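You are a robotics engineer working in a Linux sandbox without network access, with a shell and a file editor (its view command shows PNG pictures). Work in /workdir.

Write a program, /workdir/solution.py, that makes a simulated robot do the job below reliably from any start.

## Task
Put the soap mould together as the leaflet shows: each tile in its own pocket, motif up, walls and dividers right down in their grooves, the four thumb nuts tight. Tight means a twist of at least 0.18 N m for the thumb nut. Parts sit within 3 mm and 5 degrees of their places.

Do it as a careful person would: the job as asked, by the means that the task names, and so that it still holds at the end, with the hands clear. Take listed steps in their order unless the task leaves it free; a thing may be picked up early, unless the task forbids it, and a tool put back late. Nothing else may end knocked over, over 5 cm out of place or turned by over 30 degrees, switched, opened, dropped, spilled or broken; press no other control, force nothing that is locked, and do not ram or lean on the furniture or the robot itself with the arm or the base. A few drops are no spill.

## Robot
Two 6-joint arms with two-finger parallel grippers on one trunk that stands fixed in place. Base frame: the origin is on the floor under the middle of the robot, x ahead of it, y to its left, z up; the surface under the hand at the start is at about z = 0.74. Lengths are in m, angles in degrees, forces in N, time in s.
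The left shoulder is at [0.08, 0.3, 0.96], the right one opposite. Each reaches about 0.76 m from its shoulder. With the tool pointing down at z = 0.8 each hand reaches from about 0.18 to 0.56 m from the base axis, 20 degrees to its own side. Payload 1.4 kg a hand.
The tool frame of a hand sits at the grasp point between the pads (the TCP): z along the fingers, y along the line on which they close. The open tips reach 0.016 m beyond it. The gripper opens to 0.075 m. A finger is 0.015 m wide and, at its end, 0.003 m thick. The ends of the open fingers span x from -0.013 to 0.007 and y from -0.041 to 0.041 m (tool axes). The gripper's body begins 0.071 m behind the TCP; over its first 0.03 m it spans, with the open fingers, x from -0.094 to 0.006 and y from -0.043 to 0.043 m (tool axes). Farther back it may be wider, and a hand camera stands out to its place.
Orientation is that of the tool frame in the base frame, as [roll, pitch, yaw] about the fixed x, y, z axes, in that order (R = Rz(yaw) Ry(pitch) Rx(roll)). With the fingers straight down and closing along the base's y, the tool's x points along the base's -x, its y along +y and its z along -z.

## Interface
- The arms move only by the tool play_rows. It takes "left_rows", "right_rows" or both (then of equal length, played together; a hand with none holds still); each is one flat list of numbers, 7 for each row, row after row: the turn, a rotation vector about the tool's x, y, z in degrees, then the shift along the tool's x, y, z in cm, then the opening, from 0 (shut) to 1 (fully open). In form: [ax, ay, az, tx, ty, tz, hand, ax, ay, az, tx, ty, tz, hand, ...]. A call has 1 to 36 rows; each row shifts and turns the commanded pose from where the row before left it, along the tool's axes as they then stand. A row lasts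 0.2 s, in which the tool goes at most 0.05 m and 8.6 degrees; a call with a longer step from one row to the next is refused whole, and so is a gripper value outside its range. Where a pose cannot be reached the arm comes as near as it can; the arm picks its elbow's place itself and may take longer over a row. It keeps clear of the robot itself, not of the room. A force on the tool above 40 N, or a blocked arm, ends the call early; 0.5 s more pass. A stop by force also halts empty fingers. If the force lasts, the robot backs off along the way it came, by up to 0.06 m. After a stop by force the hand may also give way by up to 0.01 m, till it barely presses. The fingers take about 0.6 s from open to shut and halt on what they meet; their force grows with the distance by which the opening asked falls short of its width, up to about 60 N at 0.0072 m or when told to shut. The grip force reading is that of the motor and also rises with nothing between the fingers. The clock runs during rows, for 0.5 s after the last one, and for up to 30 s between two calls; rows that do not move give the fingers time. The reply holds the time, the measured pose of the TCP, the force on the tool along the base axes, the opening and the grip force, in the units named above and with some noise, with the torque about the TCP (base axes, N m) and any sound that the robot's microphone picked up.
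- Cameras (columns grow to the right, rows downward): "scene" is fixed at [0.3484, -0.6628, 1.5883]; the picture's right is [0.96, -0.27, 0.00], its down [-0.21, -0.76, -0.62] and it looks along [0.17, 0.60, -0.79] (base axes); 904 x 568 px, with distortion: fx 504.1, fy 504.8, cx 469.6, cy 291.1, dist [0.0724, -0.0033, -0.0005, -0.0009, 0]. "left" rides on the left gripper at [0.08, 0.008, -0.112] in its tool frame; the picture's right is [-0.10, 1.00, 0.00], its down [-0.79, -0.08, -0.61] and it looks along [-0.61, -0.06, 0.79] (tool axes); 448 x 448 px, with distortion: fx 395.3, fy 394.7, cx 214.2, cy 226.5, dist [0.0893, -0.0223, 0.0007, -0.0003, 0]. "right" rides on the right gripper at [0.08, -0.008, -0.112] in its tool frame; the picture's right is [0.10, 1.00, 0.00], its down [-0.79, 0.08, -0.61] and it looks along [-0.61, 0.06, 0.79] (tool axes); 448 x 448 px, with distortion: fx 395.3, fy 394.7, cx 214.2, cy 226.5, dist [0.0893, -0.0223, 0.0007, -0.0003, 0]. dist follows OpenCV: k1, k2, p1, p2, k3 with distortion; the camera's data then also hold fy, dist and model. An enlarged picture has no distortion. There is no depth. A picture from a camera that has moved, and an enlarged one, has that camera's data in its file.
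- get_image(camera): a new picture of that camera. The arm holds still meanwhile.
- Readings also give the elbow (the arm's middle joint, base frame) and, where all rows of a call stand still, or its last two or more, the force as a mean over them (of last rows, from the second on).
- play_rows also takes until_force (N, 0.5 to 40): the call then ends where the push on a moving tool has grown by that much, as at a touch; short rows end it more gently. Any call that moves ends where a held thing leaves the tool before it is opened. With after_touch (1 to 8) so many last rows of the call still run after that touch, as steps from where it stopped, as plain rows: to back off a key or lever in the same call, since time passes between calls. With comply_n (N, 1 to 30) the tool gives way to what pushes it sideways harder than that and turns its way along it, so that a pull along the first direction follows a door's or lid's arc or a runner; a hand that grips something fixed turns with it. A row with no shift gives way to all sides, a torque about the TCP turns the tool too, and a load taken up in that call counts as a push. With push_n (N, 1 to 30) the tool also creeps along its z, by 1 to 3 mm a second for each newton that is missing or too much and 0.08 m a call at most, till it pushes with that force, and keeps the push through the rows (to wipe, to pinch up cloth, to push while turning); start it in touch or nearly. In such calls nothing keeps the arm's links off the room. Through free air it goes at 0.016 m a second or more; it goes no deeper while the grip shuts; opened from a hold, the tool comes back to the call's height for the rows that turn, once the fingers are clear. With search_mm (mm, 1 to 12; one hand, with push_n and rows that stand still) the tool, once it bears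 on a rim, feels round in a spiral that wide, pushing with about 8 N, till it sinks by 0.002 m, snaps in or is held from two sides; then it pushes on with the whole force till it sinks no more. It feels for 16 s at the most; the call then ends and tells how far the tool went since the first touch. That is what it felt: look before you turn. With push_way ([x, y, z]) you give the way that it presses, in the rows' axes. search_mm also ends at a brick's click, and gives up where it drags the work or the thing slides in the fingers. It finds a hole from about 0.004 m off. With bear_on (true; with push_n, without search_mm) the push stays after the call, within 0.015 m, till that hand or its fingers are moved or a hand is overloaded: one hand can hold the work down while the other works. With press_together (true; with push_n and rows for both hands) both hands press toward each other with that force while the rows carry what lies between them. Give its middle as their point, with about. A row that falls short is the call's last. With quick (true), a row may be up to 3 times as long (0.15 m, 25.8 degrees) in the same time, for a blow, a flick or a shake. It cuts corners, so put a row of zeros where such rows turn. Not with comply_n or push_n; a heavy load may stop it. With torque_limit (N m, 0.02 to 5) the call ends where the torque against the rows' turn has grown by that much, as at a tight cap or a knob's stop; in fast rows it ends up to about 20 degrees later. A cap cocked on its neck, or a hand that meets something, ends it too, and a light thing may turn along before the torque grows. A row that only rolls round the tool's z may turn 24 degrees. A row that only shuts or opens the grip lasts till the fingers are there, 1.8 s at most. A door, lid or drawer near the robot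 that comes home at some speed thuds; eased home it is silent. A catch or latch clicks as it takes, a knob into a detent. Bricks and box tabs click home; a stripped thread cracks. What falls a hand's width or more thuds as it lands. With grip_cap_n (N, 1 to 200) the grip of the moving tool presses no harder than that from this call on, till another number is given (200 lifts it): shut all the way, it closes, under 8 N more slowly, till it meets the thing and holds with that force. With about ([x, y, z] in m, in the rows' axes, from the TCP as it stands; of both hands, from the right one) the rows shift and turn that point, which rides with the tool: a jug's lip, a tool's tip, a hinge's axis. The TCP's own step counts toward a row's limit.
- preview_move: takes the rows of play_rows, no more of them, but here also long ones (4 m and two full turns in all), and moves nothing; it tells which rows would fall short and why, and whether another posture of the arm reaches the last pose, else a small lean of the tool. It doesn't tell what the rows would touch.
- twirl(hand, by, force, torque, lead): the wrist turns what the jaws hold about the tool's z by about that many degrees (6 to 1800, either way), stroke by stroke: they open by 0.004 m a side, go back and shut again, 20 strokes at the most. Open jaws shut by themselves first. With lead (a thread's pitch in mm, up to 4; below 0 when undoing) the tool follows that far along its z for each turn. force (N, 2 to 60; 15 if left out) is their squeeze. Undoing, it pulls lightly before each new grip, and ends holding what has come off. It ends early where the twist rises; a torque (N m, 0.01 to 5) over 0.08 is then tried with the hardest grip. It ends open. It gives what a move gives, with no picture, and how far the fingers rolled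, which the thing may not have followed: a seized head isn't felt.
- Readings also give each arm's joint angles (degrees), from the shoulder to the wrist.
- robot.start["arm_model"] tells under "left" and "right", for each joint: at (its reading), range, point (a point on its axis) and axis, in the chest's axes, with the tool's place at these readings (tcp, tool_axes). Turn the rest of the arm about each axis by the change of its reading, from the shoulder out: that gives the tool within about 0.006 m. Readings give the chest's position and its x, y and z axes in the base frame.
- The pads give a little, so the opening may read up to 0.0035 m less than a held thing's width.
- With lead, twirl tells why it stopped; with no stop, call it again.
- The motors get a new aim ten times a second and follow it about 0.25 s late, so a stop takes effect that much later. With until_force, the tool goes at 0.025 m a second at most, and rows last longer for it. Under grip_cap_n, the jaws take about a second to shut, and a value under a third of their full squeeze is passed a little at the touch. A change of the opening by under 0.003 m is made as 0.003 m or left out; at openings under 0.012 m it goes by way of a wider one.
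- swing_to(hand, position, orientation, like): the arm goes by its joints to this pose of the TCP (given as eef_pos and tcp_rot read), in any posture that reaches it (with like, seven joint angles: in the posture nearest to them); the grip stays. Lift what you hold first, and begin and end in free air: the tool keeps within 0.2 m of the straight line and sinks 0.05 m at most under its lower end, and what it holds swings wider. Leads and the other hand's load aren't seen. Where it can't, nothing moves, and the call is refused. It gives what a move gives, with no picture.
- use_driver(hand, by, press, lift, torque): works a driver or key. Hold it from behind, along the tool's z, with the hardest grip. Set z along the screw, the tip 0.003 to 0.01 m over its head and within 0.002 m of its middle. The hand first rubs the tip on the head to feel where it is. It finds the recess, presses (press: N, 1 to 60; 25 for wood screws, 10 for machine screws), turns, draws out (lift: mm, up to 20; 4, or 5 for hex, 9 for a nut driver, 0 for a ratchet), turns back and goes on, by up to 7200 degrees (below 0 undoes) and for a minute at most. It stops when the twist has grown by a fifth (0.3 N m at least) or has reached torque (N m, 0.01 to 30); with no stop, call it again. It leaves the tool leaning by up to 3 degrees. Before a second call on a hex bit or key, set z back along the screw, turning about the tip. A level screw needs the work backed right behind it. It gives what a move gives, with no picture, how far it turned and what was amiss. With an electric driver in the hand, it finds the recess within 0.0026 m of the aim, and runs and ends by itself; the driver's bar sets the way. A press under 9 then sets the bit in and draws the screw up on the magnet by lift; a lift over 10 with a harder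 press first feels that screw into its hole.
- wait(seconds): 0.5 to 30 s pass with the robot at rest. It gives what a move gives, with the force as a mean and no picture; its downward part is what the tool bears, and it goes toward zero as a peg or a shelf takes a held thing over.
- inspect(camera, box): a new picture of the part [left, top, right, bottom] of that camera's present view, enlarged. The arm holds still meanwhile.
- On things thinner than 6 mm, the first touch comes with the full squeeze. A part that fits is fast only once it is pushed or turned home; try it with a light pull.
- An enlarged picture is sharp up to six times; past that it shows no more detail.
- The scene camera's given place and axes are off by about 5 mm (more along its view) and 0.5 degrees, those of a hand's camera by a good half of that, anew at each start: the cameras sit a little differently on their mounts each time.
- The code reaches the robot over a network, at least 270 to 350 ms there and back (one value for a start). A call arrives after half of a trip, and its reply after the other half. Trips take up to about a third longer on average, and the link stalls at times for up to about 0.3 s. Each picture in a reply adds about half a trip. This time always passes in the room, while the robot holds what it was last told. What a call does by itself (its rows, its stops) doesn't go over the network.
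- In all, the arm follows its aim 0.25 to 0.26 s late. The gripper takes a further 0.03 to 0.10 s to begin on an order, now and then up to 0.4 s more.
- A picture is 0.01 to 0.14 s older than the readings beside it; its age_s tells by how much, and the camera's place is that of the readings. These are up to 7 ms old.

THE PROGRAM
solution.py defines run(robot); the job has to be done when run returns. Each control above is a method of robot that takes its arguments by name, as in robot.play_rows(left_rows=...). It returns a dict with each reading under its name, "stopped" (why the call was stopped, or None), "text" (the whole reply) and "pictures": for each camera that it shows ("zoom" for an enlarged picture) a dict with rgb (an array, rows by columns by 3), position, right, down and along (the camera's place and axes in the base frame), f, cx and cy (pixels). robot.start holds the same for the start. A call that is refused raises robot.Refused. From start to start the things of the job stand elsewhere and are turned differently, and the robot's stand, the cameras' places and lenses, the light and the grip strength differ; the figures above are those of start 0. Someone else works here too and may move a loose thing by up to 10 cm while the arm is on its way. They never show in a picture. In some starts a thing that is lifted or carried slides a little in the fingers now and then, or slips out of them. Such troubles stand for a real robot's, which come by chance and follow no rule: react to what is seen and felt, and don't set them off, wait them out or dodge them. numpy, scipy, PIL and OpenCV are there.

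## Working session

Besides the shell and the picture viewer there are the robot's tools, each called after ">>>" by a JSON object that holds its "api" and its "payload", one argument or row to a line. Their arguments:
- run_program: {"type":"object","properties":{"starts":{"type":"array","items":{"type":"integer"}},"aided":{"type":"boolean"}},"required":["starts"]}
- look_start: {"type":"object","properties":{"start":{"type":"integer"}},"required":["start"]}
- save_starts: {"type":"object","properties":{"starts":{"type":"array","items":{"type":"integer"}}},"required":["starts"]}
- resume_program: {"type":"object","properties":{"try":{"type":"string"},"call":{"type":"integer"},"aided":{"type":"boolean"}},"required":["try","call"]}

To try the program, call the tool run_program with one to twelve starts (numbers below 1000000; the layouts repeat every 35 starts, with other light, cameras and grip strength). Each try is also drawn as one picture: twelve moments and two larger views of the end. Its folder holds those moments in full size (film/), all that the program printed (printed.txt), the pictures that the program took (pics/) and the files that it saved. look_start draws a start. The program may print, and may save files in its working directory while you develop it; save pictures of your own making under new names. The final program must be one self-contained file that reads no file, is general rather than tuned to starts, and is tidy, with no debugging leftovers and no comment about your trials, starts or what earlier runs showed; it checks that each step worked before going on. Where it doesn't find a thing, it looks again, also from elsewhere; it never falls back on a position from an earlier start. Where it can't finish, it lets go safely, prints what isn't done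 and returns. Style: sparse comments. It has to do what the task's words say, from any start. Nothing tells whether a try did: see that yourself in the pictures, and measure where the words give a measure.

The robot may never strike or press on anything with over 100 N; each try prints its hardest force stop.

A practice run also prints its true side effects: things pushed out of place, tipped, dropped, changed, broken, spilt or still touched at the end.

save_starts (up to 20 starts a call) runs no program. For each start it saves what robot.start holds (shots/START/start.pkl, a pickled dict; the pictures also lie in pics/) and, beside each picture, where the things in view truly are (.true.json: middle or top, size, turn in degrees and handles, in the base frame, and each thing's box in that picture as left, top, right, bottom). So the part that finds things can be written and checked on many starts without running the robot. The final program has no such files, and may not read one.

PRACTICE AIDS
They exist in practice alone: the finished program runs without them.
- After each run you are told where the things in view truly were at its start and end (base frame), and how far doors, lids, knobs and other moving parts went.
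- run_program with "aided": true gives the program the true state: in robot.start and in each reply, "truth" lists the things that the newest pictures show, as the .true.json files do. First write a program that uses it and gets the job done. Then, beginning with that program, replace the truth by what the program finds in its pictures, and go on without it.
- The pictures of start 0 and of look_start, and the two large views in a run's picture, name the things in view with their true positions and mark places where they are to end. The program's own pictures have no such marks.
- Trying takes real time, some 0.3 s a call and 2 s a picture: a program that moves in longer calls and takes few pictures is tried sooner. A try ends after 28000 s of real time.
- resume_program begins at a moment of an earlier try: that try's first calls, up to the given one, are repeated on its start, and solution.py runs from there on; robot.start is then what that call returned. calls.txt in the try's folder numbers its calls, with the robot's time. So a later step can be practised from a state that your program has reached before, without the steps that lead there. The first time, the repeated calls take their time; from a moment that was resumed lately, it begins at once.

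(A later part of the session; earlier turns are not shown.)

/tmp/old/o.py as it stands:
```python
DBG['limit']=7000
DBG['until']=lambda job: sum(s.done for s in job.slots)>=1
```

View /workdir/pics/s.png

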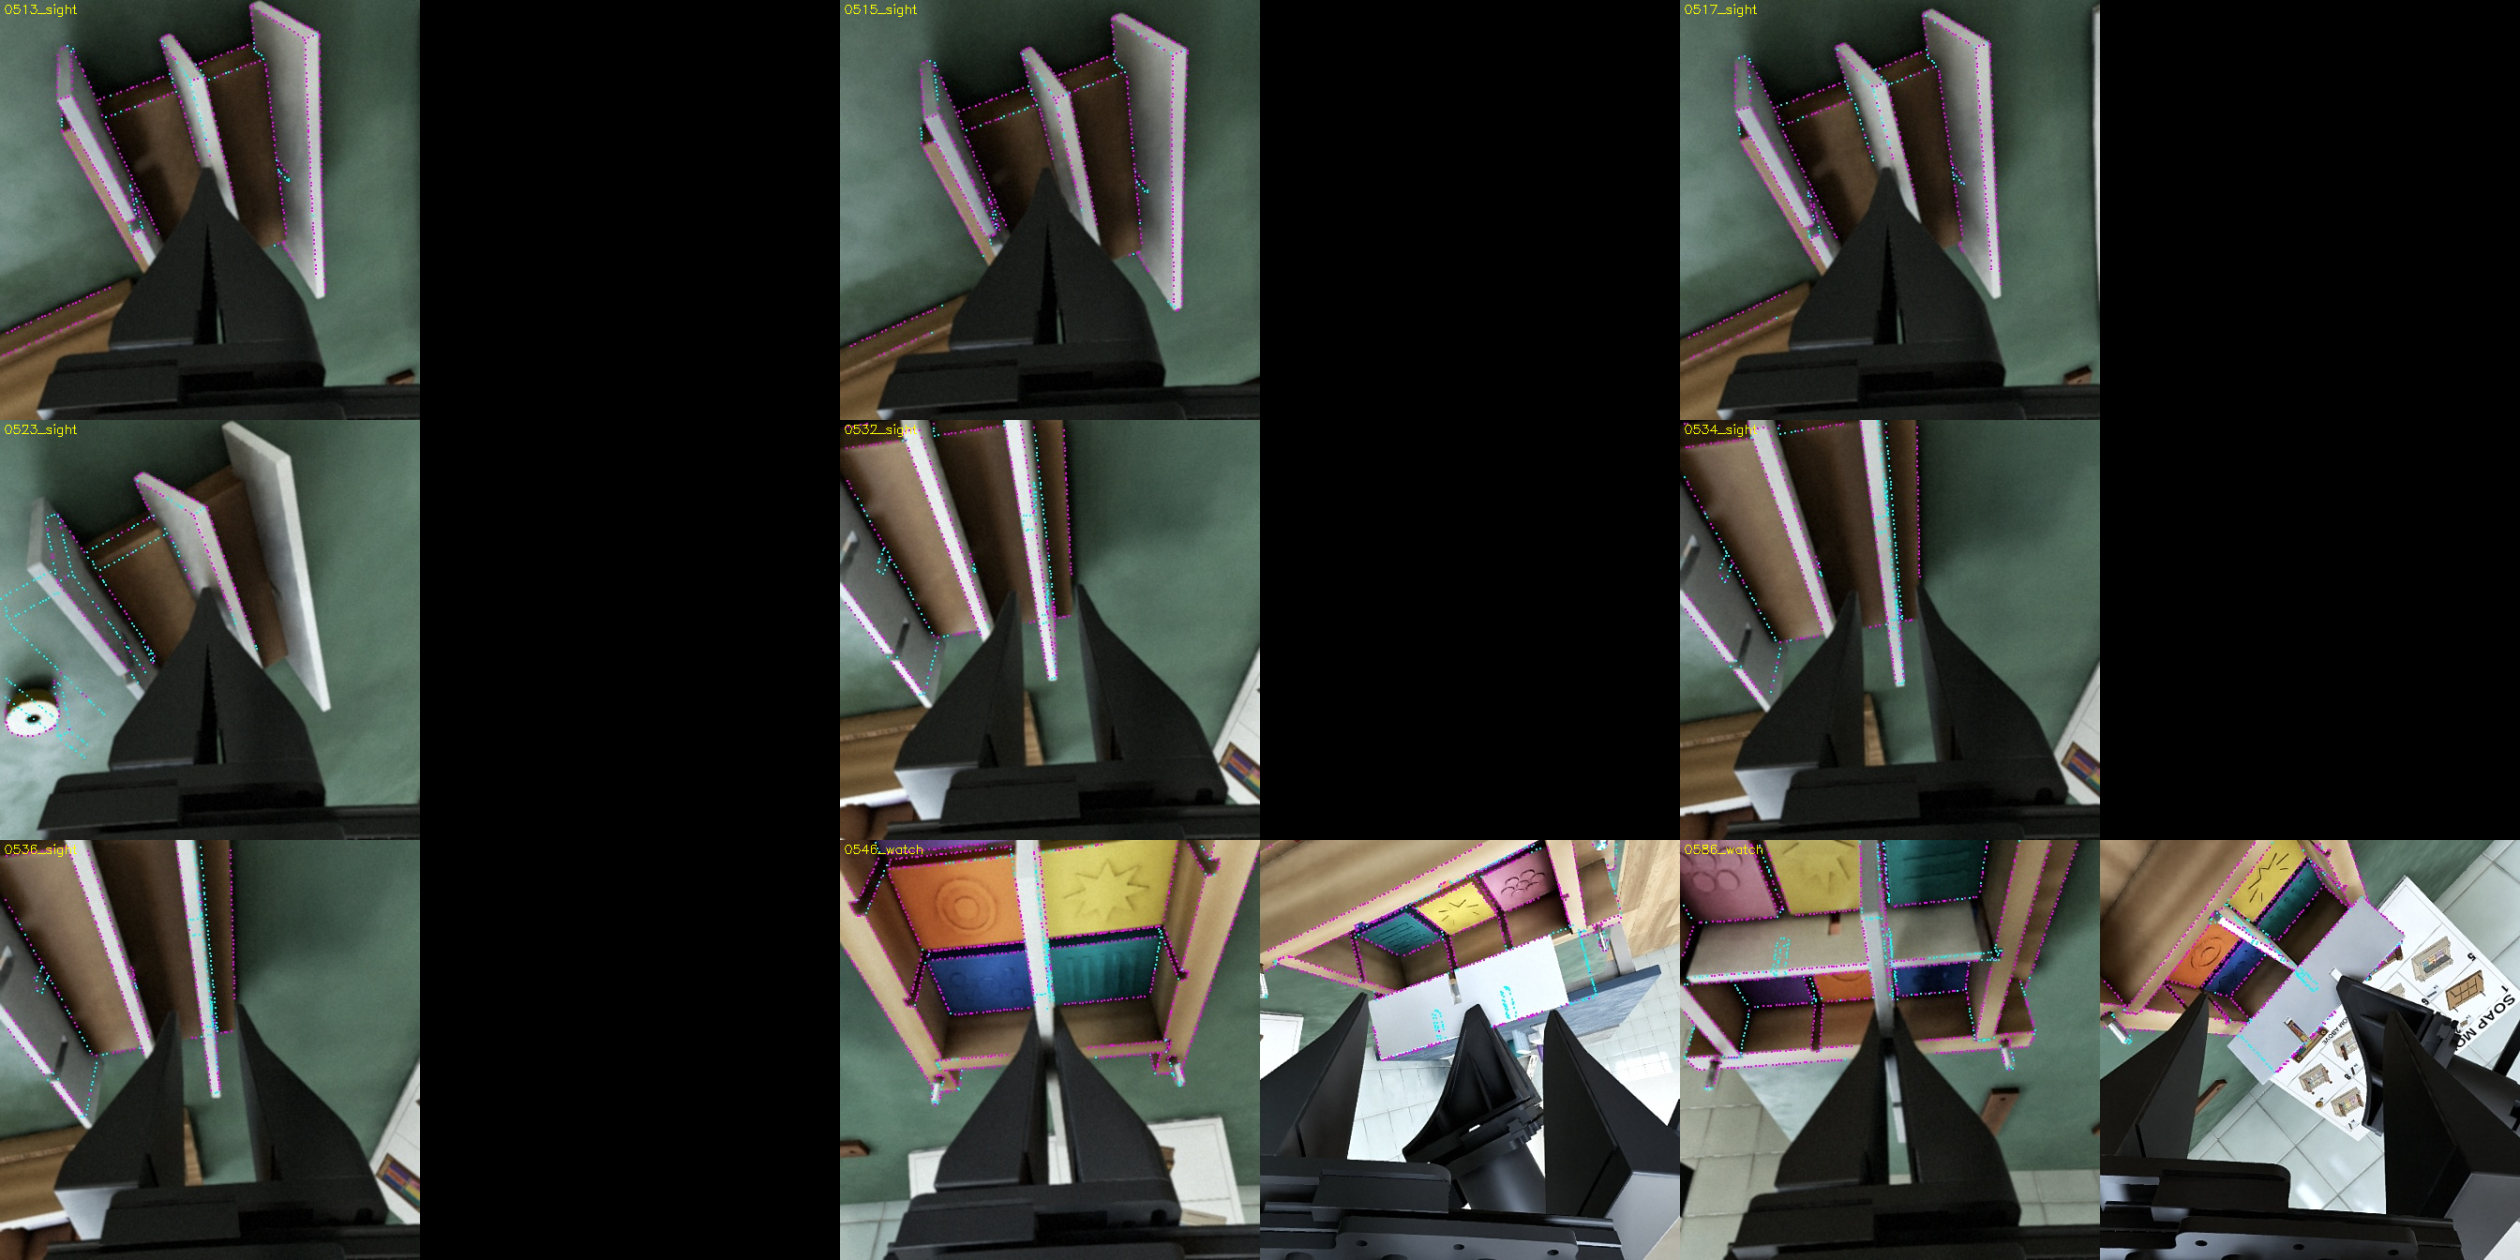

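```bash
cd /workdir && grep -n 'def nut_pose' -B3 -A8 src/40_plan.py; sed -n 165,282p src/30_arm.py; grep -n 'turn_round\|markings\|find_base' src/*.py dev/mock.py
```

```text
410-    ]
411-
412-
413:def nut_pose(nut, yaw, tilt):
414-    return tip_pose(yaw, tilt, nut.world[:3, 3] + UP * GRIPS['nut'][0] * MM, 0.006)
415-
416-
417-def strokes(arms, nut):
418-    """The arm and tilt that turn a nut farthest in one stroke; the headings at which strokes begin and end, and the hand comes down."""
419-    options = []
420-    for arm, tilt, bend in itertools.product(arms, np.array([0, 8, 15, 22, 30, 36]) * DEG, (8 * DEG, 14 * DEG)):
421-        yaws = np.angle(planar(nut.world)[0] - complex(*arm.foot[:2])) + np.arange(150, -150, -3) * DEG
    """Talks to the robot."""

    def __init__(self, robot):
        self.robot = robot
        self.left, self.right = self.arms = Arm('left'), Arm('right')
        self.scene = Node(camera_pose(robot.start['pictures']['scene']))
        self.update(robot.start)
        for arm in self.arms:
            arm.aimed = arm.read

    def other(self, arm):
        return self.arms[arm is self.left]

    def update(self, reply):
        self.reply = reply
        for arm in self.arms:
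            roll, pitch, yaw = np.array(reply[arm.name + '_tcp_rot']) * DEG
            arm.q = np.delete(reply[arm.name + '_joint angles'], 2) * DEG
            arm.take(pose(turn((0, 0, yaw)) @ turn((0, pitch, 0)) @ turn((roll, 0, 0)), reply[arm.name + '_eef_pos']))
            arm.opening = reply[arm.name + '_opening']
            arm.aim = arm.read
        return reply

    def play(self, paths, onward=False, **options):
        """Plays paths of poses, given as the readings would have them, and tells why they were stopped, if so.

        A path makes up for the error that the last one left, unless it goes onward from where that one aimed."""
        for arm in paths if onward else ():
            arm.aim = arm.aimed
        paths = {arm: line(arm.aim, path[0], 0.04, 8 * DEG) + list(path[1:]) for arm, path in paths.items()}
        count = max(map(len, paths.values()))
        for first in range(0, count, 36):
            rows, aims = {}, {}
            for arm, path in paths.items():
                poses = [arm.aim] + [path[min(i, len(path) - 1)] for i in range(first, min(first + 36, count))]
                steps = np.array([to_twist(inverse(a) @ b) for a, b in zip(poses, poses[1:])])
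                table = np.c_[steps[:, 3:] / DEG, steps[:, :3] * 100, np.full(len(steps), arm.asked / WIDEST)]
                rows[arm.name + '_rows'], aims[arm] = np.round(table, 5).ravel().tolist(), poses[-1]
            stopped = self.update(self.robot.play_rows(**rows, **options))['stopped']
            if 'meet the other arm' in self.reply['text']:
                raise Trouble("the arms are in each other's way")
            for arm, aim in aims.items():
                arm.aimed = arm.read if stopped else aim
            for arm in self.arms:
                if arm.held and arm.opening < 0.6 * arm.width:
                    raise Trouble(f'the {arm.held.name} slipped out of the fingers')
            if stopped:
                return stopped
            for arm in aims if first + 36 < count else ():
                arm.aim = arm.aimed

    def rows_through(self, arm, postures, step):
        """Poses for a way through these postures, straight in the joints' space."""
        path, last = [], arm.q
        for q in postures:
            fine = arm.forward(np.linspace(last, q, 9))
            lengths = [max(np.array(gap(a, b)) / (step, step * 7.5 * DEG / 0.04)) for a, b in zip(fine, fine[1:])]
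            path += list(arm.forward(np.linspace(last, q, int(8 * max(lengths)) + 2)[1:]))
            last = q
        return path

    def rows_along(self, arm, poses, step):
        """Poses for a way that is truly straight between these poses."""
        path = [arm.tool.T]
        for T in poses:
            path += line(path[-1], T, step)
        return self.reachable(arm, path[1:])

    def reachable(self, arm, poses):
        """True poses as the readings would have them."""
        postures = arm.solve(poses)
        if arm.ease(postures).min() < -6 * DEG:
            raise Trouble(f'the {arm.name} arm cannot reach there')
        return list(arm.forward(postures))

    def follow(self, paths, **options):
        stopped = self.play(paths, **options)
        if stopped:
            raise Trouble(stopped)

    def move(self, arm, *poses, step=0.02, **options):
        self.follow({arm: self.rows_along(arm, poses, step)}, **options)

    def settle(self, arm, T, within=0.7 * MM, lever=0.05, tries=3):
        """Corrects the tool's pose till it is that near, for points as far from it as the lever."""
        for _ in range(tries):
            offset, angle = gap(arm.tool.T, T)
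            if np.hypot(offset, angle * lever) < within:
                break
            self.move(arm, T)

    def way_in(self, arm, T):
        """Poses that lead up and come down to this one from the same side in every joint, so that friction and play act alike."""
        q, above = arm.solve([T, raised(T, 0.01)])
        way = (above - q) * (0, 1, 1, 1, 0, 0)
        way = np.where(way < 0, -1, 1) * np.clip(abs(way), SLACK, 4 * DEG)
        clear = [raised(arm.aim, T[2, 3] - arm.tool.T[2, 3] + 0.004)] * int(arm.tool.T[2, 3] < T[2, 3])
        return clear + line(clear[0] if clear else arm.aim, arm.forward(q + way), 0.02) + list(arm.forward(q + np.outer((1, 0.5, 0), way)))

    def trim(self, arm, share, touching):
        """Lets the next move make up for only a share of the last one's error and, after a touch, hardly press any harder."""
        arm.aim = between(arm.aimed, arm.read, share)
        arm.aim[2, 3] = min(arm.read[2, 3], arm.aimed[2, 3] + (0.001 if touching else np.inf))

    def grip(self, widths, **options):
        for arm, width in widths.items():
            arm.asked = float(np.clip(width, 0, WIDEST))
        self.play({arm: [arm.aimed] * (3 if arm.asked == 0 else 1) for arm in widths}, onward=True, **options)

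    def picture(self, camera, box=None):
        if box is None:
            return self.robot.get_image(camera=camera)['pictures'][camera]
        return self.robot.inspect(camera=camera, box=[int(round(b)) for b in box])['pictures']['zoom']

    def look(self, arm, box=None):
        return View(self.picture(arm.name, box), arm.camera, self.other(arm).body()).mask_gripper(arm.opening)


src/50_find.py:321:def markings(view, part, others):
src/50_find.py:330:def turn_round(view, part, others):
src/50_find.py:334:        value = markings(view, part, others)
src/50_find.py:336:        if markings(view, part, others) < value + 3.5:
src/50_find.py:351:def find_base(views, base, riders, known):
src/60_job.py:87:            value = find_base([view], self.base, [], []) * len(showing(view, surface(self.base), [])) / 24
src/60_job.py:185:        if base in self.lost() and find_base(views, base, self.riders(base), self.things) > (0.5 if self.riders(base) else 0.68):
src/60_job.py:284:        elif turn_round(view, thing, self.things):
src/70_hands.py:146:        if turn_round(self.watch(arms, part, 1)[-1], part, self.things):
```

```bash
cd /workdir && ls && wc -l src/*.py && cat dev/o.py && diff -r src /tmp/src_063 && echo same
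```

```text
dev
pics
runs
shots
solution.py
src
src_bak1
start0
   129 src/00_geometry.py
   187 src/10_shapes.py
   271 src/20_vision.py
   282 src/30_arm.py
   606 src/40_plan.py
   438 src/50_find.py
   356 src/60_job.py
   315 src/70_hands.py
   280 src/80_job.py
  2864 total
DBG['limit']=7000
same
```

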